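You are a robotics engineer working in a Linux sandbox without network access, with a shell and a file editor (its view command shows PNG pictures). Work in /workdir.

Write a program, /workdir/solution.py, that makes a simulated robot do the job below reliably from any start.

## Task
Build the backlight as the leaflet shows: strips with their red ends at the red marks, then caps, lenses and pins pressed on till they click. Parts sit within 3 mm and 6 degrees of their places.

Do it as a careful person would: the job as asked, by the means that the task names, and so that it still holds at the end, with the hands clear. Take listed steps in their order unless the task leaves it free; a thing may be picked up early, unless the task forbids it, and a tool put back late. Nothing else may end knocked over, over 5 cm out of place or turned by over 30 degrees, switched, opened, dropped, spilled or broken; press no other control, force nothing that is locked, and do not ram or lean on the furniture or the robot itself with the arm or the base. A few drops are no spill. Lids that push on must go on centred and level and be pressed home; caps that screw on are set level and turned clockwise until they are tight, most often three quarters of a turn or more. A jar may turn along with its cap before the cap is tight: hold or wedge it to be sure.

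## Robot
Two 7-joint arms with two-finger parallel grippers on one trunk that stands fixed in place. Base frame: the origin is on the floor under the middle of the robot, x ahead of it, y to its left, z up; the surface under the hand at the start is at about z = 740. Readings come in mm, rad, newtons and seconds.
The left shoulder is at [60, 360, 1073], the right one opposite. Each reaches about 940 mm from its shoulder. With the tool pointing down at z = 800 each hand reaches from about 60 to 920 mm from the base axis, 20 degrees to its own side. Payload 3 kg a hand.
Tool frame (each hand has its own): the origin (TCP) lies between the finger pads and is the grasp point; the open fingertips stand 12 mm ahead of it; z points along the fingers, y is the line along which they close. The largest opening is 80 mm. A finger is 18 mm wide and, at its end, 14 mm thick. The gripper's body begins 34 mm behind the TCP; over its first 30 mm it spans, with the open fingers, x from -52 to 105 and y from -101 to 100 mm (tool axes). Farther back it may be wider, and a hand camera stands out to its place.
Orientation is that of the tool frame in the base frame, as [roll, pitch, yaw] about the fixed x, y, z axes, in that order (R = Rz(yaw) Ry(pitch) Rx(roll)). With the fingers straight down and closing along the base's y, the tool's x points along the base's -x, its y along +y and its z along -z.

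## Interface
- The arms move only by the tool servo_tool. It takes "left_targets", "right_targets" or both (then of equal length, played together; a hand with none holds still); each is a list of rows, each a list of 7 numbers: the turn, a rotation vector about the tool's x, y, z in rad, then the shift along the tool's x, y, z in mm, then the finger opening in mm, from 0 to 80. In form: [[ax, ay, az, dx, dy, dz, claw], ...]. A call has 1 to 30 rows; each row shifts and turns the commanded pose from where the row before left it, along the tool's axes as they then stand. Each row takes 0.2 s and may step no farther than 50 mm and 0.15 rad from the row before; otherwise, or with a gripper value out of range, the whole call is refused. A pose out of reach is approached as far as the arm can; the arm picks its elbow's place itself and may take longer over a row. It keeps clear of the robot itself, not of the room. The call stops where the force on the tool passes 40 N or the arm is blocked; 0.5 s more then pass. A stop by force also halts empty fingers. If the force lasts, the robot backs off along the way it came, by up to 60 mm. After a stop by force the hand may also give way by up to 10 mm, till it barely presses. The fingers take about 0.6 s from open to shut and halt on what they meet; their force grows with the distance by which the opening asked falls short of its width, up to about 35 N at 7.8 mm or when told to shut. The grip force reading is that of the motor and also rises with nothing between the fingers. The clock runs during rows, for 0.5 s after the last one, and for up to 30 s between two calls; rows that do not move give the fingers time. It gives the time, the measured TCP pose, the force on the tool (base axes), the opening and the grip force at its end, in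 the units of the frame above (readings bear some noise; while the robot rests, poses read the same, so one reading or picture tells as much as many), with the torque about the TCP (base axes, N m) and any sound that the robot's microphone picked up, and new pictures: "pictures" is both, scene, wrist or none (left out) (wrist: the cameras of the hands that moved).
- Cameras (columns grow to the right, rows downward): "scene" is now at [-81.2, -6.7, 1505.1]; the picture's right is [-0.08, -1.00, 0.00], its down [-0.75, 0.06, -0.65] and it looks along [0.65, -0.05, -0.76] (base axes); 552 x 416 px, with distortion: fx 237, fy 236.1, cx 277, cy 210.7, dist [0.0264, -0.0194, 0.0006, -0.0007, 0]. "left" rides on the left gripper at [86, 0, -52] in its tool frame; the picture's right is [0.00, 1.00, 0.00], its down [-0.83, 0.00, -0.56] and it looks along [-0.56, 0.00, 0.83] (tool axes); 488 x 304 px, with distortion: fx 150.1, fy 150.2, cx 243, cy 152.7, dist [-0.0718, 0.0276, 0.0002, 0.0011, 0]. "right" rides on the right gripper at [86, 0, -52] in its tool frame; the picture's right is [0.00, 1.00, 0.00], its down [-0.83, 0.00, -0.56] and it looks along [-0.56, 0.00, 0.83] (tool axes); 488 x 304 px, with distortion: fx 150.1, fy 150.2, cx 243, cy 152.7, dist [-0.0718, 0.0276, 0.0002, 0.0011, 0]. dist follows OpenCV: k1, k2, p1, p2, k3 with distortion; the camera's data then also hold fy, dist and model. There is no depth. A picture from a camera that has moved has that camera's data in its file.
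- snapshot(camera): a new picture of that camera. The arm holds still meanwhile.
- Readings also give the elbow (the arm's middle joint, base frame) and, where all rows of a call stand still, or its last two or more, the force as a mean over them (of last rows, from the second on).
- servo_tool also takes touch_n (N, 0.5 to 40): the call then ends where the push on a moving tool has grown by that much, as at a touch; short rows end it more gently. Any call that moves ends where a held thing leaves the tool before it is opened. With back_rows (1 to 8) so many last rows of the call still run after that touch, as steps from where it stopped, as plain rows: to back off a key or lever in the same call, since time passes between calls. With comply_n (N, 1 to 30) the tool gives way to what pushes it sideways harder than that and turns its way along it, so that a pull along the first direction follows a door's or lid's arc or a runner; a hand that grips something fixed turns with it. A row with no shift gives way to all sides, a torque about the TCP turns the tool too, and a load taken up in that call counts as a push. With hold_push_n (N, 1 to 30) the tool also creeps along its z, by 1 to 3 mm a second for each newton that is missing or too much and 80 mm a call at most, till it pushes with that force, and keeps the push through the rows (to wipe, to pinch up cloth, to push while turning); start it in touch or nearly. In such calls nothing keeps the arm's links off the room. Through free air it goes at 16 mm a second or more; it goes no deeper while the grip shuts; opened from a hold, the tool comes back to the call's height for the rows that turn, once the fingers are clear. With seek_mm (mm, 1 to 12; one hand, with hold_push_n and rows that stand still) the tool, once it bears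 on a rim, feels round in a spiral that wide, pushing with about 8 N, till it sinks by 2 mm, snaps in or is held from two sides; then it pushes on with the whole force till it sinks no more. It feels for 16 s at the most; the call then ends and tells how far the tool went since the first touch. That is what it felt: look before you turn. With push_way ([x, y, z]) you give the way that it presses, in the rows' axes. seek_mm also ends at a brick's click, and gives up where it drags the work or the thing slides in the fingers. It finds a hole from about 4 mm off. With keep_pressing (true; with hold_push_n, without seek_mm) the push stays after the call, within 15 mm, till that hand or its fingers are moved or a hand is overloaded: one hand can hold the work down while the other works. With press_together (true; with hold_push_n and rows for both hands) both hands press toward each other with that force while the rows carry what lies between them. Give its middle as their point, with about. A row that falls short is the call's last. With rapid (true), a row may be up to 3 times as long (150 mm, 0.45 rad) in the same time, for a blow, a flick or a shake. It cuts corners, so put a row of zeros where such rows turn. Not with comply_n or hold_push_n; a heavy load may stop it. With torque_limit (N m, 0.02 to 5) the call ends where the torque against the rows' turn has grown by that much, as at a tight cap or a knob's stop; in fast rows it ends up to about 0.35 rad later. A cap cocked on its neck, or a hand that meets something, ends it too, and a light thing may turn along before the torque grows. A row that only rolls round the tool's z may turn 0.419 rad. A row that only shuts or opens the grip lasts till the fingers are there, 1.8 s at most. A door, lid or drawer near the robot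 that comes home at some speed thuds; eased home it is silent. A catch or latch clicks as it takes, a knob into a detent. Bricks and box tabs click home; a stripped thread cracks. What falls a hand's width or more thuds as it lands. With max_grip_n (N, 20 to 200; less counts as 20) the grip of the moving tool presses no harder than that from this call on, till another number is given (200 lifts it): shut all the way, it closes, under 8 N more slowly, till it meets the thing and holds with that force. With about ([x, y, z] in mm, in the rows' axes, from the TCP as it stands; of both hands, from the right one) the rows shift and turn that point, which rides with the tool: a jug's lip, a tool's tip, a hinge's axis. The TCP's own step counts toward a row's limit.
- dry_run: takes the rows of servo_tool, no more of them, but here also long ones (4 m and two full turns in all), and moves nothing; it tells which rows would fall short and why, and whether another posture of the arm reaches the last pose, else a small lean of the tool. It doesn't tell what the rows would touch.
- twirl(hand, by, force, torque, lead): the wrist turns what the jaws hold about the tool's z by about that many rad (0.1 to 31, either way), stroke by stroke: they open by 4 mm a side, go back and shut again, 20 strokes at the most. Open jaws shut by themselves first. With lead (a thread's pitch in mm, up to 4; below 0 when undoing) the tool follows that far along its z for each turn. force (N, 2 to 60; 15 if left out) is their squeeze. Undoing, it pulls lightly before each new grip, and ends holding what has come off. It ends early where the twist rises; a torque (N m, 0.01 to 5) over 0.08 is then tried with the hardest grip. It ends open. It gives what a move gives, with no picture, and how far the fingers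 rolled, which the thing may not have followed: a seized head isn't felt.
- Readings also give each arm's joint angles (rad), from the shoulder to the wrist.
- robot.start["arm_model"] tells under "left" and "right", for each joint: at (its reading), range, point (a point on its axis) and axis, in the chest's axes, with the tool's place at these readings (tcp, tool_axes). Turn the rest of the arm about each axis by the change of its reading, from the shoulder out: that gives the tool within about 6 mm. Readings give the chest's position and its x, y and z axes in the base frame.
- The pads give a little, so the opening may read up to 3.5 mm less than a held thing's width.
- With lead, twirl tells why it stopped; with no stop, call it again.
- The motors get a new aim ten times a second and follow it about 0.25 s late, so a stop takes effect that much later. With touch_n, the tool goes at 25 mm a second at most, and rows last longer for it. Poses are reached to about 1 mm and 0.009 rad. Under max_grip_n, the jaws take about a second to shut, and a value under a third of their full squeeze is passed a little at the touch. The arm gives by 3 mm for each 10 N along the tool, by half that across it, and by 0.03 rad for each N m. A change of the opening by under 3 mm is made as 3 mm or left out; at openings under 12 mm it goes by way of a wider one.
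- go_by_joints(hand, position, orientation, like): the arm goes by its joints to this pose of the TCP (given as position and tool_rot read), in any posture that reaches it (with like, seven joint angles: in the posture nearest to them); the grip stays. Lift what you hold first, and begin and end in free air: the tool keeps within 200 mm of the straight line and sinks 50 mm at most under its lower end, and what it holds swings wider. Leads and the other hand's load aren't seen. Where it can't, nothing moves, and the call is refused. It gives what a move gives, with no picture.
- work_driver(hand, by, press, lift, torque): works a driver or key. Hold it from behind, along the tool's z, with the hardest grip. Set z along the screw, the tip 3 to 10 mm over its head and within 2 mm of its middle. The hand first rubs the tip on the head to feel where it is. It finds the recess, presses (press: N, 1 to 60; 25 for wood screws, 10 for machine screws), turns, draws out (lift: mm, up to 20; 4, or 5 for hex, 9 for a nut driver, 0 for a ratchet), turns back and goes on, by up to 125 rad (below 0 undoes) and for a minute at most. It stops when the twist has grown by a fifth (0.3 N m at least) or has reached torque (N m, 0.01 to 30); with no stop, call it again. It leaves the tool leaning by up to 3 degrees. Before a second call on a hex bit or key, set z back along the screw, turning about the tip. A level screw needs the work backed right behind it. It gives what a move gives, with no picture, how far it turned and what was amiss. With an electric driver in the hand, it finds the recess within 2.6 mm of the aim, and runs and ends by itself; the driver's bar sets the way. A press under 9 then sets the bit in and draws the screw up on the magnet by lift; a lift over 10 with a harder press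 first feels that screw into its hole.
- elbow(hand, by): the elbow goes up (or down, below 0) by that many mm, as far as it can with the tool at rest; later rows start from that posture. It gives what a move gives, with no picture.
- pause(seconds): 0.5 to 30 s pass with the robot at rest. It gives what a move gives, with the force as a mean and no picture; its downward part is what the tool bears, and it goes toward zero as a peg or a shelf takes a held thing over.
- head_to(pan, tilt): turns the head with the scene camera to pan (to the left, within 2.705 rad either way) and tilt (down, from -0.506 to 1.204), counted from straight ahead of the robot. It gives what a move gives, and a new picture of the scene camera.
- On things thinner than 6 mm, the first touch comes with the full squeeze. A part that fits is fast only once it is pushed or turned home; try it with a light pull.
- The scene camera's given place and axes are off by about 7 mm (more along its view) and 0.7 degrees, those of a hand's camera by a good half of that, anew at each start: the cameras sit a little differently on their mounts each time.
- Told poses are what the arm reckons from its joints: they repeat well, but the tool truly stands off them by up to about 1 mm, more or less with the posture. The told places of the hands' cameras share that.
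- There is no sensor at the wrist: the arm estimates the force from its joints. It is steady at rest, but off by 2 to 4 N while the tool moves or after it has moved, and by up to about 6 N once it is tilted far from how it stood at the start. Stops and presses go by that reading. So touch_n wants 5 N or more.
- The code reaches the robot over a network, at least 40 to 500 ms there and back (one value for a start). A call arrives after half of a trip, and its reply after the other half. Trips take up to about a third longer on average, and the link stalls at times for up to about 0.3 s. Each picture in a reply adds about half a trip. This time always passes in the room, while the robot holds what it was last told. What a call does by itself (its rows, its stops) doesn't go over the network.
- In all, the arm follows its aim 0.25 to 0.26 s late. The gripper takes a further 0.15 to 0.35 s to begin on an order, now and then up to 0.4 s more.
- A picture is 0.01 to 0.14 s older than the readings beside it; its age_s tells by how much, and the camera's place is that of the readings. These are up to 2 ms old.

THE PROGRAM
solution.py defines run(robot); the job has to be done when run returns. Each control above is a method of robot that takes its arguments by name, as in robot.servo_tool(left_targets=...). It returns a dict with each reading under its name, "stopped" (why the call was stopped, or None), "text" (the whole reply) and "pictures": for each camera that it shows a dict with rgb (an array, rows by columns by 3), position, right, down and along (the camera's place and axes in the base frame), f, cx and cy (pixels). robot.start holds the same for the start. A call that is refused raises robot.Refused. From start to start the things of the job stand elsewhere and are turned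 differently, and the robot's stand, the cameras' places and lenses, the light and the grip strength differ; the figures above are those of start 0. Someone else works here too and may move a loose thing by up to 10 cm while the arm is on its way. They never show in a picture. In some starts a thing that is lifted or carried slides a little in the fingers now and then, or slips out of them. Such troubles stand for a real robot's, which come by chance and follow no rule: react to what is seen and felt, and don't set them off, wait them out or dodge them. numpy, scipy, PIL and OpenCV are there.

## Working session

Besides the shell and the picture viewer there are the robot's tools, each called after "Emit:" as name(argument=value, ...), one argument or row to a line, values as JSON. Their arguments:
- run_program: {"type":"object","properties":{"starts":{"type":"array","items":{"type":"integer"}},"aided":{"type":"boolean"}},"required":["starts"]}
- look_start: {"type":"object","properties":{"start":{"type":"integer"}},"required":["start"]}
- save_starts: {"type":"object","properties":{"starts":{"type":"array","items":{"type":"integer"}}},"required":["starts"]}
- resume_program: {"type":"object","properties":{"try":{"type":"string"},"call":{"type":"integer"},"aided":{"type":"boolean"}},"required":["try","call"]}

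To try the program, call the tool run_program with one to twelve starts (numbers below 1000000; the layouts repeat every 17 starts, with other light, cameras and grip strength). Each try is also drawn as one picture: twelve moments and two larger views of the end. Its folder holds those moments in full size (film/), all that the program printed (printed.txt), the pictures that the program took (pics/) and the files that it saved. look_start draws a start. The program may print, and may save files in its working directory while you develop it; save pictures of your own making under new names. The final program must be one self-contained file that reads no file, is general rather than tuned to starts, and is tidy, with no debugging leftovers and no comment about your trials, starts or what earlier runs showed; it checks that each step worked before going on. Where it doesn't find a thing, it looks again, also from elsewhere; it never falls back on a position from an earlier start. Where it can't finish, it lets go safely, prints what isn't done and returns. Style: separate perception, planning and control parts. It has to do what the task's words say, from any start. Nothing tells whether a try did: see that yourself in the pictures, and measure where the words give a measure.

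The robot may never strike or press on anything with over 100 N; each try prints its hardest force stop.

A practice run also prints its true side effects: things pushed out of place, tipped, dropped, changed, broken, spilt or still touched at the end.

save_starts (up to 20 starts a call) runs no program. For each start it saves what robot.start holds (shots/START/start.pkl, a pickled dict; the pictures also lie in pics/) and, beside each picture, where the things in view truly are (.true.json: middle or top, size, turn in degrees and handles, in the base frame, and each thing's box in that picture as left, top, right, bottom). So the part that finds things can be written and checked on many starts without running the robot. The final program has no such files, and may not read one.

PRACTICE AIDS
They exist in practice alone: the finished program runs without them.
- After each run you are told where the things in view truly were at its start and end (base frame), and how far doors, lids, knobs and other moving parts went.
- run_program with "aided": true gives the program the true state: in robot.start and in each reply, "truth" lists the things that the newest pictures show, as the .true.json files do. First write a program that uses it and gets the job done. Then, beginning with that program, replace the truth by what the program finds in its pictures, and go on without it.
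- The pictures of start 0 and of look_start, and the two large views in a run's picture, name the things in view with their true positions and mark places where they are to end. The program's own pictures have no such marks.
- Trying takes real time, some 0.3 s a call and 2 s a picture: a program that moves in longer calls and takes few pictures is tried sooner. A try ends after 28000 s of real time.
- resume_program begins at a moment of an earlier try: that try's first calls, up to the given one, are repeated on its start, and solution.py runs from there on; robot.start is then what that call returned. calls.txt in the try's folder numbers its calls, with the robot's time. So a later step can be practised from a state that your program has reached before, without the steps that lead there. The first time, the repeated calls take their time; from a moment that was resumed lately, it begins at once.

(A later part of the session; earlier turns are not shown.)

```bash
cd /workdir; cat src/a_geometry.py src/b1_view.py
```

```text
"""Builds the backlight: three strips, six caps, nine lenses and two pins.

The file has five parts: geometry and the parts' drawings, perception,
planning, control, and the job itself.  Lengths are in mm, angles in rad.
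"""
import copy
import functools
import itertools
from dataclasses import dataclass, field, replace

import cv2
import numpy as np
from scipy.ndimage import gaussian_filter1d
from scipy.spatial.transform import Rotation

# =============================================================================
# Geometry
# =============================================================================

UP = np.array([0.0, 0.0, 1.0])
DEG = np.pi / 180


def vec(*values):
    return np.array(values, float)


def unit(vector):
    return vector / (np.linalg.norm(vector, axis=-1, keepdims=True) + 1e-12)


def wrap(angle):
    return (angle + np.pi) % (2 * np.pi) - np.pi


def heading(yaw):
    return vec(np.cos(yaw), np.sin(yaw), 0)


def bearing(vector):
    return float(np.arctan2(vector[1], vector[0]))


def apart(a, b):
    """Distance between two points as seen from above."""
    return float(np.hypot(a[0] - b[0], a[1] - b[1]))


def rotation(*vector):
    return cv2.Rodrigues(vec(*vector))[0]


class Frame:
    """A rigid placement; calling it maps local points to the outer frame."""

    def __init__(self, origin=(0, 0, 0), axes=np.eye(3)):
        self.origin = np.array(origin, float)
        self.axes = np.array(axes, float)

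    @classmethod
    def level(cls, origin, yaw):
        return cls(origin, rotation(0, 0, yaw))

    @classmethod
    def nudge(cls, values):
        """Three shifts followed by a rotation vector."""
        return cls(values[:3], rotation(*values[3:6]))

    def __call__(self, points):
        return np.asarray(points, float) @ self.axes.T + self.origin

    def __matmul__(self, other):
        return Frame(self(other.origin), self.axes @ other.axes)

    def inverse(self):
        return Frame(-self.axes.T @ self.origin, self.axes.T)

    @property
    def yaw(self):
        return bearing(self.axes[:, 0])

    @property
    def axis(self):
        return self.axes[:, 2]


@dataclass(frozen=True)
class Pose:
    """A tool pose with a level closing line.

    yaw is the way the hand camera faces and is not wrapped, so that it also
    tells how far the wrist is wound.  With lean above 0 the fingers point
    ahead and the camera sinks.
    """
    position: np.ndarray
    yaw: float
    lean: float = 0.0

    @property
    def frame(self):
        axes = rotation(0, 0, self.yaw) @ rotation(0, np.pi - self.lean, 0)
        return Frame(self.position, axes)

    @classmethod
    def placing(cls, tool_point, target, yaw, lean=0.0):
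        """The pose that brings a point of the tool to the target."""
        return cls(target - cls(np.zeros(3), yaw, lean).frame(tool_point), yaw, lean)

    @classmethod
    def near(cls, frame, yaw):
        """The pose nearest to a tool frame, wound about as far as yaw."""
        yaw += wrap(bearing(frame.axes[:, 1]) - np.pi / 2 - yaw)
        return cls(frame.origin, yaw, np.arctan2(frame.axis @ heading(yaw), -frame.axis[2]))

    def moved(self, shift):
        return replace(self, position=self.position + shift)

    def raised(self, height):
        return self.moved(height * UP)

    def steps_to(self, goal, longest, widest):
        """Even steps along the straight way to the goal."""
        shift, turn, tip = goal.position - self.position, goal.yaw - self.yaw, goal.lean - self.lean
        count = int(np.ceil(max(np.linalg.norm(shift) / longest, np.hypot(turn, tip) / widest, 1)))
        return [Pose(self.position + share * shift, self.yaw + share * turn, self.lean + share * tip)
                for share in np.arange(1, count + 1) / count]


def ring(radius, height, count=32):
    angles = np.arange(count) * 2 * np.pi / count
    return np.stack([radius * np.cos(angles), radius * np.sin(angles), np.full(count, float(height))], -1)


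def grid(xs, ys, z=0.0):
    """Points in rows of equal y."""
    return np.stack([*np.meshgrid(xs, ys), np.full((len(ys), len(xs)), float(z))], -1)


def block(xs, ys, top, bottom=0.0):
    """The corners of a box."""
    return np.array(list(itertools.product(xs, ys, (bottom, top))), float)


def slab(half, top, bottom=0.0):
    return block((-half[0], half[0]), (-half[1], half[1]), top, bottom)


# =============================================================================
# Drawings of the things
# =============================================================================

NOMINAL_TABLE = 740.0

# The chassis: origin under its middle, x away from the red marks.
CHASSIS_HALF = (171.8, 103.7)
WALL_HEIGHT = 19.3
WALL_THICKNESS = 3.0
FLOOR_HEIGHT = 5.5
RIB_ROWS = (-60.0, 0.0, 60.0)
RIB_HALF_WIDTH = 6.5
RIB_HEIGHT = 10.3
STUD_HEIGHT = 21.0
MARK_SPAN = (-165.2, -152.0)
MARK_HALF_WIDTH = 10.75
SOCKETS = ((-40.0, 30.0), (40.0, -30.0))
SOCKET_RADIUS = 7.75
SOCKET_BORE = 2.7
SOCKET_HEIGHT = 11.0
LAID_STRIP_HEIGHT = 13.0

# A strip: origin in the middle of its upper face, x away from the red end.
STRIP_HALF = (150.0, 10.0)
STRIP_THICKNESS = 2.0
STRIP_HOLES = (-118.0, 135.0)
HOLE_RADIUS = 2.3
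DIODES = (-80.0, 0.0, 80.0)
DIODE_RADIUS = 2.5
DIODE_HEIGHT = 3.0
PLUG_SPAN = (-148.0, -136.0)
PLUG_HALF_WIDTH = 7.0
PLUG_HEIGHT = 6.7
PLUG = vec(sum(PLUG_SPAN) / 2, 0, PLUG_HEIGHT)

# What the parts are supplied on: origin under the middle, x along the longer side.
TRAY_HEIGHT = 12.0
HOLDER_HALF = (90.0, 62.5)
HOLDER_HOLES = ((-69.0, -25.0, TRAY_HEIGHT), (-69.0, 25.0, TRAY_HEIGHT))
HOLDER_BORE = 3.0
BOARD_HALF = (65.0, 35.0)
RACK_HALF = (100.0, 67.5)
RACK_PLATE = 5.0
RACK_HEIGHT = 18.0
RACK_BAR = (84.0, 96.0)

# The leaflet: origin in the middle of its lower edge, x toward its back.
LEAFLET_HALF_WIDTH = 210.0
LEAFLET_HEIGHT = 265.0
LEAFLET_RAKE = 110.0
LEAFLET_DEPTH = 195.0

# Each thing as convex pieces.
CHASSIS_PIECES = (
    [slab(CHASSIS_HALF, FLOOR_HEIGHT)]
    + [block((x * CHASSIS_HALF[0], x * (CHASSIS_HALF[0] - WALL_THICKNESS)), (-CHASSIS_HALF[1], CHASSIS_HALF[1]),
             WALL_HEIGHT + 1) for x in (-1, 1)]
    + [block((-CHASSIS_HALF[0], CHASSIS_HALF[0]), (y * CHASSIS_HALF[1], y * (CHASSIS_HALF[1] - WALL_THICKNESS)),
             WALL_HEIGHT + 1) for y in (-1, 1)]
    + [slab((STRIP_HALF[0], RIB_HALF_WIDTH), LAID_STRIP_HEIGHT - STRIP_THICKNESS) + (0, y, 0) for y in RIB_ROWS]
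    + [ring(HOLE_RADIUS, STUD_HEIGHT, 8) + (x, y, 0) for x in STRIP_HOLES for y in RIB_ROWS]
    + [ring(SOCKET_RADIUS, SOCKET_HEIGHT, 12) + (x, y, 0) for x, y in SOCKETS])
STRIP_PIECES = (
    [block((x, x + 30), (-STRIP_HALF[1], STRIP_HALF[1]), 0, -STRIP_THICKNESS)
     for x in np.arange(-STRIP_HALF[0], STRIP_HALF[0], 30)]
    + [block(PLUG_SPAN, (-PLUG_HALF_WIDTH, PLUG_HALF_WIDTH), PLUG_HEIGHT)]
    + [ring(DIODE_RADIUS + 1, DIODE_HEIGHT, 8) + (x, 0, 0) for x in DIODES])
PIECES = {
    "chassis": CHASSIS_PIECES,
    "holder": [slab(HOLDER_HALF, TRAY_HEIGHT)],
    "board": [slab(BOARD_HALF, TRAY_HEIGHT)],
    "rack": [slab(RACK_HALF, RACK_PLATE)] + [block(x * vec(*RACK_BAR), (-RACK_HALF[1], RACK_HALF[1]), RACK_HEIGHT)
                                             for x in (-1, 1)],
    "leaflet": [block((share * LEAFLET_RAKE - 4, LEAFLET_DEPTH), (-LEAFLET_HALF_WIDTH - 4, LEAFLET_HALF_WIDTH + 4),
                      (share + 0.05) * LEAFLET_HEIGHT) for share in np.arange(0, 1, 0.05)],
}


@dataclass(frozen=True)
class Kind:
    """A small part, round about its z, with the origin in the middle of its drum.

    profile runs from the middle of the underside round to the middle of the
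    top; each corner has its radius, its height and how light the face before it is.
    """
    name: str
    radius: float
    half_height: float
    profile: tuple
    colour: tuple
    brightness: tuple
    side_light: float

    @property
    def pieces(self):
        corners = [ring(radius, height, 12) for radius, height, _ in self.profile]
        return [np.vstack(pair) for pair in zip(corners, corners[1:])]


CAP = Kind("cap", 6.0, 5.5,
           ((0, 2.5, 0), (2.6, 2.5, 0.1), (2.6, -5.5, 0.25), (6, -5.5, 1), (6, 4.7, 1), (5.3, 5.5, 1), (0, 5.5, 1)),
           (0.24, 0.45, 1.0), (80, 230), 0.42)
LENS = Kind("lens", 9.0, 4.1,
            ((0, -1, 0), (4.3, -1, 0.62), (4.3, -4.1, 0.9), (8.9, -4.1, 1), (8.9, 2.5, 1), (7.7, 4.1, 1),
             (2.3, 4.1, 1), (0, 4.1, 0.7)),
            (0.94, 0.99, 1.0), (130, 270), 0.34)
PIN = Kind("pin", 6.5, 4.0,
           ((0, -10.5, 0), (1.5, -10.5, 1), (2.5, -9.3, 1), (2.5, -4, 0.85), (6.5, -4, 1), (6.5, 4, 1), (3.5, 4, 1),
            (1, 16.7, 1), (0, 16.7, 1)),
           (1.0, 0.99, 0.88), (130, 270), 0.5)


@dataclass(eq=False)
class Part:
    """A part whose axis has fallen from upright by tilt, toward yaw."""
    kind: Kind
    centre: np.ndarray
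    yaw: float = 0.0
    tilt: float = 0.0

    @classmethod
    def at(cls, kind, frame):
        return cls(kind, frame.origin, bearing(frame.axis), float(np.arccos(np.clip(frame.axis[2], -1, 1))))

    @property
    def frame(self):
        return Frame(self.centre, rotation(0, 0, self.yaw) @ rotation(0, self.tilt, 0))

    @property
    def upright(self):
        return self.tilt < 12 * DEG

    @property
    def inverted(self):
        return self.tilt > 168 * DEG

    @property
    def clearance(self):
        """How far the centre lies above the lowest edge of the drum."""
        return self.kind.radius * np.sin(self.tilt) + self.kind.half_height * abs(np.cos(self.tilt))


# The gripper, in the tool frame.
CAMERA = vec(86, 0, -52)
CAMERA_TILT = 34 * DEG
CAMERA_PROFILE = ((32, -62), (68, -62), (88, -49), (105, -63), (105, -90))
FINGER_TIP = 12.0
FINGER_HALF_WIDTH = 9.0
FINGER_THICKNESS = 14.0
STRIP_GRIP_HEIGHT = 7.5


def finger_boxes(opening):
    """Lower and upper corners of the boxes that hold both fingers."""
    gap = opening / 2
    one = [((-FINGER_HALF_WIDTH, gap, -7), (FINGER_HALF_WIDTH, gap + FINGER_THICKNESS, FINGER_TIP)),
           ((-10, gap + 3, -16), (10, gap + 20, -4)),
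           ((-11, gap + 5, -40), (11, gap + 27, -14))]
    other = [((a[0], -b[1], a[2]), (b[0], -a[1], b[2])) for a, b in one]
    return np.array(one + other, float)


PALM_BOX = np.array([(-32, -102, -100), (32, 102, -35)], float)


# =============================================================================
# Perception: pictures and outline fitting
# =============================================================================

# Colour mixes in which the inside of an outline is brighter than its outside.
BRIGHT = vec(1, 1, 1) / 3
DARK = -BRIGHT
PALE = vec(1, 0, 0)
RED = vec(1, -0.5, -0.5)
BLUE = vec(-0.5, -0.5, 1)
YELLOW = vec(0.5, 0.5, -1)
NOT_GREEN = vec(2, -1.8, 0)

TABLE_COLOUR = vec(70, 105, 97)


def colour_test(reds, blues, greens=(0, 999)):
    """A test for colours whose red and blue, as shares of green, and whose green lie in those ranges."""
    def test(rgb):
        red, green, blue = np.moveaxis(rgb + 2, -1, 0)
        return ((reds[0] * green < red) & (red < reds[1] * green) & (blues[0] * green < blue)
                & (blue < blues[1] * green) & (greens[0] < green) & (green < greens[1]))
    return test


is_table = colour_test((0.5, 0.79), (0.8, 1.06), (35, 170))
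is_neutral = colour_test((0.82, 1.12), (0.8, 1.15), (62, 999))
is_pale = colour_test((0.82, 1.12), (0.78, 1.15), (125, 999))
is_black = colour_test((0.8, 1.3), (0.9, 1.4), (0, 66))
is_wood = colour_test((1.08, 1.7), (0.35, 0.86))
is_blue = colour_test((0, 1.0), (1.35, 99), (20, 999))
is_red = colour_test((1.9, 99), (0.6, 2.0), (15, 999))
is_yellow = colour_test((1.02, 1.6), (0, 0.7), (70, 999))


@dataclass
class Optics:
    """What has been learnt about one camera: its mount error and colour cast."""
    mount: Frame = field(default_factory=Frame)
    gain: np.ndarray = field(default_factory=lambda: np.ones(3))
    calibrated: bool = False

    @property
    def doubt(self):
        """How far off the gripper may seem to be."""
        return 1.0 if self.calibrated else 5.0


class View:
    """One picture of a hand camera, with the tool's pose and the points of its load at that moment."""

    def __init__(self, picture, optics, tool, opening, load=()):
        self.rgb = np.asarray(picture["rgb"], np.float32)
        self.optics, self.tool = optics, tool
        self.gripper_boxes = [*finger_boxes(opening), PALM_BOX]
        self.load_boxes = [(load.min(0), load.max(0))] if len(load) else []
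        left, _, right = np.linalg.svd(
            np.array([picture["right"], picture["down"], picture["along"]], float).T)
        self.told = Frame(picture["position"], left @ right)
        self.focal = vec(picture["f"], picture.get("fy", picture["f"]))
        self.centre = vec(picture["cx"], picture["cy"])
        self.distortion = np.asarray(picture.get("dist", np.zeros(5)), float)

    @property
    def camera(self):
        return self.told @ self.optics.mount

    @property
    def of_load(self):
        """The same view for looking at the load instead of past it."""
        view = copy.copy(self)
        view.load_boxes = []
        return view

    def project(self, points):
        local = self.camera.inverse()(points)
        depth = np.maximum(local[..., 2], 1.0)
        x, y = local[..., 0] / depth, local[..., 1] / depth
        k1, k2, p1, p2, k3 = self.distortion
        r2 = x * x + y * y
        bulge = 1 + r2 * (k1 + r2 * (k2 + r2 * k3))
        bent = np.stack([x * bulge + 2 * p1 * x * y + p2 * (r2 + 2 * x * x),
                         y * bulge + p1 * (r2 + 2 * y * y) + 2 * p2 * x * y], -1)
        return np.clip(bent * self.focal + self.centre, -1e4, 1e4)

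    def sees(self, points, border=3):
        """Which points lie in the picture and are not behind the gripper or its load."""
        pixels = self.project(points)
        size = vec(*self.rgb.shape[1::-1])
        seen = ((pixels > border) & (pixels < size - 1 - border)).all(-1)
        to_tool = self.tool.inverse()
        eye = to_tool(self.camera.origin)
        step = 1 / (to_tool(np.asarray(points, float)[seen]) - eye + 1e-9)
        free = np.ones(len(step), bool)
        for low, high in self.gripper_boxes + self.load_boxes:
            a = (low - self.optics.doubt - eye) * step
            b = (high + self.optics.doubt - eye) * step
            enter, leave = np.minimum(a, b).max(-1), np.maximum(a, b).min(-1)
            free &= (enter > leave) | (enter > 1) | (leave < 0)
        seen[seen] = free
        return seen

    @property
    def rays(self):
        """The direction of every pixel."""
        height, width, _ = self.rgb.shape
        flat = (grid(range(width), range(height))[..., :2] - self.centre) / self.focal
        flat = cv2.undistortPoints(flat.reshape(-1, 1, 2), np.eye(3), self.distortion).reshape(height, width, 2)
        return unit(np.dstack([flat, np.ones((height, width))]) @ self.camera.axes.T)

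    def at_height(self, rays, height):
        eye = self.camera.origin
        return eye + rays * (height - eye[2]) / np.minimum(rays[..., 2:], -0.01)

    def blobs(self, test, rays, allowed=True):
        """The mean ray and the number of pixels of each region that passes a colour test."""
        mask = test(self.rgb * self.optics.gain) & allowed & (rays[..., 2] < -0.45)
        count, labels = cv2.connectedComponents(mask.astype(np.uint8))
        sums = np.stack([np.bincount(labels[mask], rays[mask][:, k], count) for k in range(3)], -1)
        return list(zip(unit(sums), np.bincount(labels[mask], minlength=count)))[1:]

    def colours_at(self, pixels):
        pixels = pixels.astype(np.float32)
        return self.optics.gain.astype(np.float32) * cv2.remap(
            self.rgb, pixels[..., 0], pixels[..., 1], cv2.INTER_LINEAR,
            borderMode=cv2.BORDER_REPLICATE)

    def colours(self, points):
        """The colours of those points that can be seen."""
        points = np.asarray(points, float).reshape(-1, 3)
        points = points[self.sees(points)]
        return self.colours_at(self.project(points)[None])[0] if len(points) else np.zeros((0, 3))

    def find_edges(self, points, outline, axes, reach):
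        """Searches across an outline for the steepest fall in its colour mix.

        Returns which points are visible, at which an edge was found, the
        outward normals in the picture and the edge's offsets along them.
        """
        pixels = self.project(points)
        along = unit(self.project(points + 0.1 * outline.tangents @ axes.T) - pixels)
        normals = np.stack([-along[:, 1], along[:, 0]], -1)
        steps = np.arange(-reach - 2, reach + 2.01, 0.25)
        colours = self.colours_at(pixels[:, None] + steps[:, None] * normals[:, None])
        profiles = np.einsum("nsc,nc->ns", colours, outline.mixes)
        fall = -4 * gaussian_filter1d(profiles, 2.2, axis=1, order=1)
        fall = np.where(outline.two_way[:, None], abs(fall), fall)
        inner = fall[:, 8:-8]
        peaks = (inner >= fall[:, 7:-9]) & (inner >= fall[:, 9:-7])
        favour = 1 - 0.4 * (steps[8:-8] / reach) ** 2
        best = np.where(peaks, inner * favour, -1).argmax(1)
        index = np.arange(len(points))
        before, peak, after = (fall[index, best + k] for k in (7, 8, 9))
        offsets = steps[best + 8] + 0.125 * (before - after) / np.minimum(before - 2 * peak + after, -1e-6)
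        visible = self.sees(points)
        return visible, visible & peaks[index, best] & (peak > 4.0), normals, offsets


@dataclass
class Outline:
    """Points on a thing's edges, running anticlockwise round the brighter side."""
    points: np.ndarray
    tangents: np.ndarray
    mixes: np.ndarray
    two_way: np.ndarray

    @classmethod
    def of(cls, points, tangents, mix, two_way=False):
        count = len(points)
        return cls(points, unit(tangents), np.tile(mix, (count, 1)), np.full(count, two_way))

    @classmethod
    def join(cls, outlines):
        return cls(*(np.concatenate(column) for column in zip(*(vars(o).values() for o in outlines))))

    @classmethod
    def line(cls, start, end, mix, spacing=3.0, trim=0.0):
        start, end = vec(*start), vec(*end)
        length = np.linalg.norm(end - start)
        shares = np.linspace(trim, length - trim, max(2, round((length - 2 * trim) / spacing) + 1)) / length
        return cls.of(start + shares[:, None] * (end - start), np.tile(end - start, (len(shares), 1)), mix)

    @classmethod
    def rectangle(cls, xs, ys, z, mix, spacing=3.0, trim=2.0):
        corners = [(xs[0], ys[0], z), (xs[1], ys[0], z), (xs[1], ys[1], z), (xs[0], ys[1], z)]
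        return cls.join([cls.line(a, b, mix, spacing, trim)
                         for a, b in zip(corners, corners[1:] + corners[:1])])

    @classmethod
    def circle(cls, centre, radius, mix, count=16):
        spokes = ring(1.0, 0.0, count)
        return cls.of(vec(*centre) + radius * spokes, np.cross(UP, spokes), mix)

    @classmethod
    def silhouette(cls, pieces, eye, mix, spacing=1.5, two_way=False):
        """The outer contour of a union of convex point sets, as seen from eye."""
        ahead = unit(np.concatenate(pieces).mean(0) - eye)
        right = unit(np.cross(ahead, vec(0.36, 0.48, 0.8) if abs(ahead[2]) < 0.4 else vec(1, 0, 0)))
        basis = np.stack([right, np.cross(right, ahead)], -1)

        def flat(points):
            return (100 * (points - eye) @ basis / ((points - eye) @ ahead)[:, None]).astype(np.float32)

        hulls = [piece[cv2.convexHull(flat(piece), returnPoints=False)[:, 0]] for piece in pieces]
        outlines = []
        for hull in hulls:
            loop = np.vstack([hull, hull[:1]])
            run = np.concatenate([[0], np.linalg.norm(np.diff(flat(loop), axis=0), axis=1).cumsum()])
            at = np.arange(0.01, run[-1], spacing)
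            side = np.searchsorted(run, at) - 1
            sides = loop[side + 1] - loop[side]
            points = loop[side] + sides * ((at - run[side]) / (run[side + 1] - run[side]))[:, None]
            keep = np.ones(len(points), bool)
            for other in hulls:
                if other is not hull:
                    polygon = flat(other)
                    keep &= [cv2.pointPolygonTest(polygon, p.tolist(), True) < -0.7 for p in flat(points)]
            outlines.append(cls.of(points[keep], sides[keep], mix, two_way))
        return cls.join(outlines)

    def where(self, keep):
        return Outline(*(column[keep] for column in vars(self).values()))


@dataclass
class Fit:
    values: np.ndarray
    support: float
    count: int


def fit_outline(views, outline_from, place, spread, reaches, start=None):
    """Moves a model until its outline lies on the edges in all the views.

    outline_from(eye) gives the outline for an eye in the model's frame, and
    place(values, view) the model's frame.  spread is how far each value is
    expected to lie from zero, reaches the search widths in pixels.  The
    result's support is the share of the visible outline that lies on an edge.
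    """
    spread = np.asarray(spread, float)
    values = np.zeros(len(spread)) if start is None else np.array(start, float)
    hits = shown = 0
    for reach in reaches:
        slopes, misses, mixes, shown = [], [], [], 0
        for view in views:
            frame = place(values, view)
            outline = outline_from(frame.inverse()(view.camera.origin))
            if not len(outline.points):
                continue
            visible, found, normals, offsets = view.find_edges(frame(outline.points), outline, frame.axes, reach)
            points = outline.points[found]
            base = view.project(frame(points))
            moved = [view.project(place(values + 0.01 * step, view)(points)) for step in np.diag(spread)]
            slopes.append(100 * np.einsum("knc,nc->nk", np.array(moved) - base, normals[found]))
            misses.append(offsets[found])
            mixes.append(outline.mixes[found])
            shown += visible.sum()
        if sum(map(len, misses)) < 6:
            return Fit(values, 0.0, 0)
        misses = np.concatenate(misses)
        # Blur makes bright things look a little larger; allow for it in each colour mix.
        groups = np.unique(np.concatenate(mixes), axis=0, return_inverse=True)[1].ravel()
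        slopes = np.hstack([np.concatenate(slopes), 0.25 * np.eye(groups.max() + 1)[groups]])
        pull = np.zeros(slopes.shape[1])
        pull[:len(spread)] = values / spread
        step = np.zeros(slopes.shape[1])
        for scale in np.geomspace(reach, max(0.35, reach / 6), 5):
            weights = 1 / (1 + ((misses - slopes @ step) / scale) ** 2) / 0.5 ** 2
            weighted = slopes.T * weights
            step = np.linalg.solve(weighted @ slopes + np.eye(len(step)), weighted @ misses - pull)
        values = values + step[:len(spread)] * spread
        hits = int((abs(misses - slopes @ step) < 0.7).sum())
    return Fit(values, hits / max(shown, 1), hits)
```

```bash
cd /workdir; cat src/b2_chassis.py src/b3_parts.py
```

```text
# =============================================================================
# Perception: the large things
# =============================================================================

class Overview:
    """Several views merged into one plan of the workplace, at one height."""

    GRAIN = 4.0

    def __init__(self, views, height):
        self.points = grid(np.arange(200, 1100, self.GRAIN), np.arange(-800, 801, self.GRAIN), height)
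        self.colours = [view.colours_at(view.project(self.points)) for view in views]
        self.weights = [view.sees(self.points) * unit(view.camera.origin - self.points)[..., 2] ** 4
                        for view in views]

    def votes(self, test):
        """From 1 where all views pass a colour test to -1 where none does; 0 where none sees."""
        return (sum(weight * np.where(test(colours), 1, -1) for colours, weight in zip(self.colours, self.weights))
                / (sum(self.weights) + 0.01))

    def covered_by(self, frame, half, margin=0.0):
        return (abs(frame.inverse()(self.points)[..., :2]) < vec(*half) + margin).all(-1)

    def best_match(self, votes, pattern, size, yaws):
        """Where a pattern agrees best with the votes: the score, 2 at most, and its x, y and yaw.

        pattern(x, y) gives the regions that should and that should not have votes.
        """
        steps = np.arange(-(size // self.GRAIN), size // self.GRAIN + 1) * self.GRAIN
        best = (-np.inf,)
        for yaw in yaws:
            x, y, _ = np.moveaxis(grid(steps, steps) @ rotation(0, 0, yaw), -1, 0)
            inside, around = pattern(x, y)
            scores = cv2.filter2D(votes, -1, inside / inside.sum() - around / around.sum(),
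                                  borderType=cv2.BORDER_CONSTANT)
            cell = np.unravel_index(scores.argmax(), scores.shape)
            best = max(best, (scores[cell], *self.points[cell][:2], yaw))
        return best

    def find_box(self, votes, half, table, least):
        def pattern(x, y):
            beyond = np.maximum(abs(x) - half[0], abs(y) - half[1])
            return beyond < -2, (beyond > 3) & (beyond < 14)

        score, x, y, yaw = self.best_match(votes, pattern, np.hypot(*half) + 20, np.arange(0, 180, 3) * DEG)
        return Frame.level((x, y, table), yaw) if score > least else None


def slid(frame):
    """Placement for fit_outline: a frame that slides, rises and turns about its z."""
    return lambda values, _view=None: frame @ Frame.level(values[:3], values[3])


def fit_level(views, outline_from, frame, spread, reaches):
    fit = fit_outline(views, outline_from, slid(frame), spread, reaches)
    return slid(frame)(fit.values), fit


def both_ways(frame):
    return [frame, frame @ Frame.level((0, 0, 0), np.pi)]


def balance_colours(views, table):
    """A first white balance, from the colour that fills most of the workplace."""
    points = grid(np.arange(350, 800, 10), np.arange(-600, 601, 10), table)
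    colours = np.concatenate([view.colours(points) for view in views]) + 1
    greener = colours[colours[:, 0] < np.percentile(colours[:, 0] / colours[:, 1], 50) * colours[:, 1]]
    views[0].optics.gain = views[0].optics.gain * TABLE_COLOUR / np.median(greener, axis=0)


def top_edges(half, height, mix):
    """Outline of a box's top, for fit_outline."""
    outline = Outline.rectangle((-half[0], half[0]), (-half[1], half[1]), height, mix, spacing=8, trim=6)
    return lambda _eye: outline


def box_contour(half, height, mix):
    return lambda eye: Outline.silhouette([slab(half, height)], eye, mix, spacing=3)


rim_outline = top_edges(CHASSIS_HALF, WALL_HEIGHT, NOT_GREEN)
holder_outline = box_contour(HOLDER_HALF, TRAY_HEIGHT, NOT_GREEN + DARK)


def over_the_wall(outline, eye):
    """Leaves out what the chassis' own walls hide."""
    shares = (WALL_HEIGHT - outline.points[:, 2:]) / (eye[2] - outline.points[:, 2:])
    crossing = outline.points + shares * (eye - outline.points)
    return outline.where((abs(crossing[:, :2]) < vec(*CHASSIS_HALF) - WALL_THICKNESS - 2).all(1))


def socket_outline(eye, x=0.0, y=0.0):
    body = np.vstack([ring(SOCKET_RADIUS, FLOOR_HEIGHT), ring(SOCKET_RADIUS, SOCKET_HEIGHT)]) + vec(x, y, 0)
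    return Outline.join([Outline.silhouette([body], eye, DARK, spacing=2),
                         Outline.circle((x, y, SOCKET_HEIGHT), SOCKET_BORE, DARK, 12)])


def chassis_outline(eye, bare_rows=RIB_ROWS):
    """The red marks, the sockets and the far edges of the ribs that are still bare."""
    pieces = [socket_outline(eye, x, y) for x, y in SOCKETS]
    for y in RIB_ROWS:
        mark = Outline.rectangle(MARK_SPAN, (y - MARK_HALF_WIDTH, y + MARK_HALF_WIDTH), FLOOR_HEIGHT, RED)
        lid = RIB_HEIGHT if y in bare_rows else LAID_STRIP_HEIGHT + PLUG_HEIGHT
        hidden_from = -STRIP_HALF[0] - 1 - max(0.0, eye[0] + STRIP_HALF[0]) * (lid - FLOOR_HEIGHT) / (eye[2] - lid)
        pieces.append(mark.where(mark.points[:, 0] < hidden_from))
    for y in bare_rows:
        for side in (-1, 1):
            edge = y + side * RIB_HALF_WIDTH
            if side * (edge - eye[1]) > 0:
                pieces.append(Outline.line((side * 110, edge, RIB_HEIGHT), (-side * 110, edge, RIB_HEIGHT),
                                           DARK, spacing=12))
    return over_the_wall(Outline.join(pieces), eye)


def find_chassis(views, table):
    """Searches the whole table for the chassis; returns its frame, or None."""
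    overview = Overview(views, table + WALL_HEIGHT)
    frame = overview.find_box(overview.votes(is_neutral), CHASSIS_HALF, table, 1.0)
    if frame is None:
        return None
    frame, _ = fit_level(views, rim_outline, frame, (10, 10, 0.01, 0.05), (6, 4, 3))
    marks = grid(np.arange(MARK_SPAN[0] - 4, MARK_SPAN[1] + 9, 2), np.add.outer(RIB_ROWS, (-6, 0, 6)).ravel(),
                 FLOOR_HEIGHT)
    redness = [sum((view.colours(way(marks)) @ RED > 30).sum() for view in views) for way in both_ways(frame)]
    return both_ways(frame)[int(np.argmax(redness))] if max(redness) > 2 * min(redness) + 5 else None


def darkest_spot(view, point, scope=7.0):
    """Looks for a hole of the holder near a point; returns how much darker than the top it is, and its middle."""
    steps = np.arange(-scope - 4, scope + 4.1, 0.5)
    points = point + grid(steps, steps)
    if not view.sees(point + ring(scope, 0, 8)).all():
        return 0.0, point
    light = cv2.GaussianBlur(view.colours_at(view.project(points)).mean(-1), (0, 0), 3)
    inner = np.s_[8:-8, 8:-8]
    cell = np.unravel_index(light[inner].argmin(), light[inner].shape)
    return 1 - light[inner][cell] / np.percentile(light, 30), points[inner][cell]


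def find_hole(view, point):
    """The middle of the holder's hole near a point, or None."""
    darkness, spot = darkest_spot(view, point)
    if darkness < 0.25:
        return None
    rim = Outline.circle((0, 0, 0), HOLDER_BORE, DARK)
    return fit_level([view], lambda _eye: rim, Frame(spot), (1, 1, 0.01, 0.001), (2, 2))[0].origin


def find_furniture(views, table):
    """Finds the chassis, the leaflet and what the parts are supplied on; returns their frames by name."""
    found = {"chassis": find_chassis(views, table)}
    low, trays = Overview(views, table), Overview(views, table + TRAY_HEIGHT)
    elsewhere = ~trays.covered_by(found["chassis"], CHASSIS_HALF, 4) if found["chassis"] else 1
    green, wood = trays.votes(is_table), trays.votes(is_wood)

    def lower_edge(x, y):
        along = abs(y) < LEAFLET_HALF_WIDTH
        beside = (abs(abs(y) - LEAFLET_HALF_WIDTH - 25) < 15) & (abs(x - 8) < 8)
        return along & (x > 3) & (x < 45), (along & (x < -4) & (x > -20)) | beside

    score, x, y, yaw = low.best_match(-low.votes(is_table) * elsewhere * (low.points[..., 0] > 700), lower_edge,
                                      LEAFLET_HALF_WIDTH + 50, np.arange(-44, 45, 2) * DEG)
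    if score > 1.2:
        found["leaflet"] = Frame.level((x, y, table), yaw)
        elsewhere = elsewhere & ~trays.covered_by(found["leaflet"] @ Frame((200, 0, 0)), (200, LEAFLET_HALF_WIDTH), 20)
    found["holder"] = trays.find_box(np.maximum(trays.votes(is_black), -green - 1) * elsewhere, HOLDER_HALF, table, 1.0)
    found["board"] = trays.find_box(wood * elsewhere, BOARD_HALF, table, 1.3)
    if found["board"]:
        elsewhere = elsewhere & ~trays.covered_by(found["board"], BOARD_HALF, 6)
    found["rack"] = trays.find_box(np.where(elsewhere, (wood - green) / 2, -1), RACK_HALF, table, 0.7)
    for name, outline_from in (("holder", holder_outline), ("board", top_edges(BOARD_HALF, TRAY_HEIGHT, PALE)),
                               ("rack", top_edges(RACK_HALF, RACK_PLATE, NOT_GREEN))):
        if found[name]:
            found[name], _ = fit_level(views, outline_from, found[name], (4, 4, 0.01, 0.04), (3, 2, 2))
    if found["holder"]:
        found["holder"] = max(both_ways(found["holder"]), key=lambda way: sum(
            darkest_spot(view, hole)[0] ** 2 for view in views for hole in way(HOLDER_HOLES)))
    return {name: frame for name, frame in found.items() if frame}


def calibrate(views, chassis):
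    """Learns a camera's mount error and colour cast from its views of the bare chassis.

    Returns the chassis' frame as that arm sees it, or None if the views don't agree.
    """
    optics = views[0].optics

    def place(values, view):
        return (view.camera @ Frame.nudge(values[4:]).inverse() @ view.told.inverse()
                @ slid(chassis)(values))

    spread = (8, 8, 0.05, 0.03, 5, 5, 5, 0.01, 0.01, 0.01)
    rough = fit_outline(views, rim_outline, place, spread, (14, 10, 6, 4, 3))
    fine = fit_outline(views, chassis_outline, place, spread, (4, 3, 2, 2, 2), rough.values)
    if fine.support < 0.6:
        return None
    optics.mount, optics.calibrated = Frame.nudge(fine.values[4:]), True
    chassis = slid(chassis)(fine.values)
    floor = chassis(grid(range(-120, 121, 10), (-36, -24, 24, 36), FLOOR_HEIGHT))
    white = np.concatenate([view.colours(floor) for view in views])
    white = white[((white / optics.gain).max(1) < 250) & (white.min(1) > 120)]
    if len(white):
        optics.gain = optics.gain / np.median(white / white[:, 1:2], axis=0)
    return chassis


def strip_outline(_eye=None):
    x, y = STRIP_HALF
    return Outline.join(
        [Outline.line((-side * 130, -side * y, 0), (side * 130, -side * y, 0), BRIGHT, 8) for side in (1, -1)]
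        + [Outline.circle((x, 0, 0), HOLE_RADIUS, DARK, 8) for x in STRIP_HOLES]
        + [Outline.circle((x, 0, DIODE_HEIGHT), DIODE_RADIUS, YELLOW, 12) for x in DIODES]
        + [Outline.rectangle(PLUG_SPAN, (-PLUG_HALF_WIDTH, PLUG_HALF_WIDTH), PLUG_HEIGHT, RED, 4)])


def fit_strip(views, frame, spread=(6, 6, 6, 0.02, 0.03, 0.03), least=0.6):
    """Refines a strip's frame; returns None if no strip is there."""
    fit = fit_outline(views, strip_outline, lambda values, _view: frame @ Frame.nudge(values), spread, (5, 3, 2, 2))
    return frame @ Frame.nudge(fit.values) if fit.support > least and fit.count > 25 else None


def find_strips(views, table):
    """Finds strips by a red plug with three yellow diodes in line."""
    yaws = np.arange(0, 360, 0.5) * DEG
    probes = np.array([[(x + dx, 0, DIODE_HEIGHT) for dx in (0, -9, 9)] for x in DIODES]) - PLUG
    fan = np.stack([probes @ rotation(0, 0, yaw).T for yaw in yaws])
    plugs = [(view, ray) for view in views for ray, pixels in view.blobs(is_red, view.rays) if pixels > 5]
    strips = []
    for view, ray in sorted(plugs, key=lambda plug: plug[1][2]):
        guesses = np.array([view.at_height(ray, table + height + PLUG_HEIGHT) for height in range(2, 24, 3)])
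        if any(apart(guess, strip(PLUG)) < 12 for guess in guesses for strip in strips):
            continue
        points = (guesses[:, None, None, None] + fan).reshape(-1, 3, 3)
        yellow = np.array([other.colours_at(other.project(points)) @ YELLOW for other in views])
        seen = np.array([other.sees(points[:, 0]) for other in views])
        contrast = (seen * (yellow[..., 0] - yellow[..., 1:].max(-1))).max(0).clip(0, 50)
        scores = contrast.reshape(len(guesses), len(yaws), len(DIODES)).sum(-1)
        index, turn = np.unravel_index(scores.argmax(), scores.shape)
        strip = scores.max() > 45 and fit_strip(views, Frame.level(guesses[index], yaws[turn]) @ Frame(-PLUG))
        if strip and all(apart(strip.origin, other.origin) > 12 for other in strips):
            strips.append(strip)
    return strips


# =============================================================================
# Perception: the small parts
# =============================================================================

@functools.lru_cache
def surface(kind):
    """Dense points on a part, with their normals and albedos."""
    points, normals, albedos = [], [], []
    for (r0, z0, _), (r1, z1, albedo) in zip(kind.profile, kind.profile[1:]):
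        length = np.hypot(r1 - r0, z1 - z0)
        for share in np.arange(0.15, length, 0.3) / length:
            radius = r0 + share * (r1 - r0)
            spokes = ring(1, 0, int(radius * 21) + 4)
            points.append(radius * spokes + (z0 + share * (z1 - z0)) * UP)
            normals.append((spokes * (z1 - z0) - (r1 - r0) * UP) / length)
            albedos.append(np.full(len(spokes), albedo))
    return np.vstack(points), np.vstack(normals), np.concatenate(albedos)


@dataclass
class Sighting:
    """A part as matched in one view: the ray to its centre and how well its picture is explained."""
    part: Part
    eye: np.ndarray
    gain: float
    quality: float

    @property
    def ray(self):
        return unit(self.part.centre - self.eye)


class Patch:
    """A small square of a view, redrawn as if the camera faced it, in which parts are matched."""

    GRAIN = 0.5
    STAMP = 42

    def __init__(self, view, part, scope):
        centre, self.eye = part.centre, view.camera.origin
        ahead = unit(centre - self.eye)
        right = unit(np.cross(view.camera.axes[:, 1], ahead))
        self.frame = Frame(centre, np.stack([right, np.cross(ahead, right), ahead], -1))
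        self.distance = np.linalg.norm(centre - self.eye)
        self.blur = 0.8 * self.distance / view.focal[0] / self.GRAIN
        self.scope = round(scope / self.GRAIN)
        steps = np.arange(-self.scope - 2 * self.STAMP, self.scope + 2 * self.STAMP + 1) * self.GRAIN
        points = self.frame(grid(steps, steps))
        rgb = view.colours_at(view.project(points))
        inner = np.s_[self.STAMP:-self.STAMP, self.STAMP:-self.STAMP]
        background = cv2.medianBlur(rgb.clip(0, 255).astype(np.uint8), 2 * self.STAMP + 1)[inner]
        # A cap is told by its hue, so what a shadow could do to the background counts for less.
        shadow = unit(np.median(background, axis=(0, 1)))
        self.metric = np.float32(np.eye(3) - (0.7 if part.kind is CAP else 0) * np.outer(shadow, shadow))
        self.background = background @ self.metric
        self.difference = rgb[inner] @ self.metric - self.background
        self.seen = view.sees(points[inner]).astype(np.float32)

    def draw(self, part):
        """How a part in the middle of the patch would cover it, and how light it would be."""
        points, normals, albedos = surface(part.kind)
        turn = part.frame.axes
        local = points @ (turn.T @ self.frame.axes)
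        cells = np.round(local[:, :2] / (1 + local[:, 2:] / self.distance) / self.GRAIN).astype(int) + self.STAMP
        order = np.argsort(-local[:, 2])
        order = order[((cells >= 0) & (cells <= 2 * self.STAMP)).all(1)[order]]
        cover, light = np.zeros((2, 2 * self.STAMP + 1, 2 * self.STAMP + 1), np.float32)
        shades = albedos * np.interp(normals @ turn[2], (-1, 0, 1), (0.1, part.kind.side_light, 1))
        light[cells[order, 1], cells[order, 0]] = shades[order]
        cover[cells[order, 1], cells[order, 0]] = 1
        return [cv2.GaussianBlur(layer, (0, 0), self.blur) for layer in (cover, light)]

    def match(self, part):
        """Slides a part's picture over the patch to where it explains most of what differs from the background."""
        def slide(image, stamp):
            return cv2.matchTemplate(image * self.seen, stamp, cv2.TM_CCORR)

        cover, light = self.draw(part)
        colour = np.float32(part.kind.colour) @ self.metric
        agreement = slide(self.difference @ colour, light) + slide(self.background @ colour, light * cover)
        energy = slide(np.float32(colour @ colour), light ** 2) + 1e-3
        hiding = (2 * slide((self.difference * self.background).sum(-1), cover)
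                  + slide((self.background ** 2).sum(-1), cover ** 2))
        brightness = (agreement / energy).clip(*part.kind.brightness)
        gains = 2 * brightness * agreement - brightness ** 2 * energy - hiding
        row, column = (index + 1 for index in np.unravel_index(gains[1:-1, 1:-1].argmax(), gains[1:-1, 1:-1].shape))
        shift = [index - self.scope + np.clip((a - c) / min(2 * (a - 2 * b + c), -1e-6), -1, 1)
                 for index, (a, b, c) in ((column, gains[row, column - 1:column + 2]),
                                          (row, gains[row - 1:row + 2, column]))]
        around = cv2.dilate((light > 0.1).astype(np.float32), np.ones((7, 7), np.uint8))
        window = np.s_[row:row + len(cover), column:column + len(cover)]
        total = ((self.difference[window] ** 2).sum(-1) * self.seen[window] * around).sum()
        shown = (self.seen[window] * light).sum() / light.sum()
        centre = self.frame(vec(*shift, 0) * self.GRAIN)
        return Sighting(replace(part, centre=centre), self.eye, gains[row, column] * self.GRAIN ** 2,
                        gains[row, column] / (total + 1) * (shown > 0.6))


def attitudes(kind):
    """The ways in which a part may rest on a level surface."""
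    standing = [(0.0, 0.0)] if kind is PIN else [(0.0, 0.0), (0.0, np.pi)]
    return standing + [(yaw, np.pi / 2) for yaw in np.arange(0, 360, 20) * DEG]


def identify(views, guess, scope):
    """Finds the kind and attitude that best explain what all the views show near a guess.

    Returns a sighting for each view.
    """
    patches = [Patch(view, guess, scope) for view in views]

    def best_of(trials):
        return max(([patch.match(trial) for patch in patches] for trial in trials),
                   key=lambda sightings: sum(sighting.gain for sighting in sightings))

    kinds = [CAP] if guess.kind is CAP else [LENS, PIN]
    best = best_of(Part(kind, guess.centre, *attitude) for kind in kinds for attitude in attitudes(kind))
    if best[0].part.tilt == np.pi / 2:
        for name, step in (("yaw", 6), ("tilt", 15), ("yaw", 3), ("tilt", 5), ("yaw", 1.5)):
            part = best[0].part
            best = best_of(replace(part, **{name: getattr(part, name) + k * step * DEG}) for k in (0, -1, 1, -2, 2))
    return best


def triangulate(sightings, height, doubt):
    """The point nearest to all the rays, given that it lies about that high."""
    normal, moment = np.outer(UP, UP) / doubt ** 2, UP * height / doubt ** 2
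    for sighting in sightings:
        across = np.eye(3) - np.outer(sighting.ray, sighting.ray)
        weight = (250 / np.linalg.norm(sighting.part.centre - sighting.eye)) ** 2
        normal, moment = normal + weight * across, moment + weight * across @ sighting.eye
    return np.linalg.solve(normal, moment)


def strip_in_hand(view, hold):
    """Where a strip lies in the tool's frame, even if it has slid or swung between the pads, or None."""
    for shift, swing in itertools.product((0, -7, 7), vec(0, -4, 4, -9, 9, -15, 15) * DEG):
        guess = view.tool @ hold @ Frame((shift, 0, 0), rotation(0, swing, 0))
        strip = fit_strip([view.of_load], guess, (3, 0.3, 1.5, 0.01, 0.03, 0.003), least=0.75)
        if strip:
            return view.tool.inverse() @ strip
    return None
```

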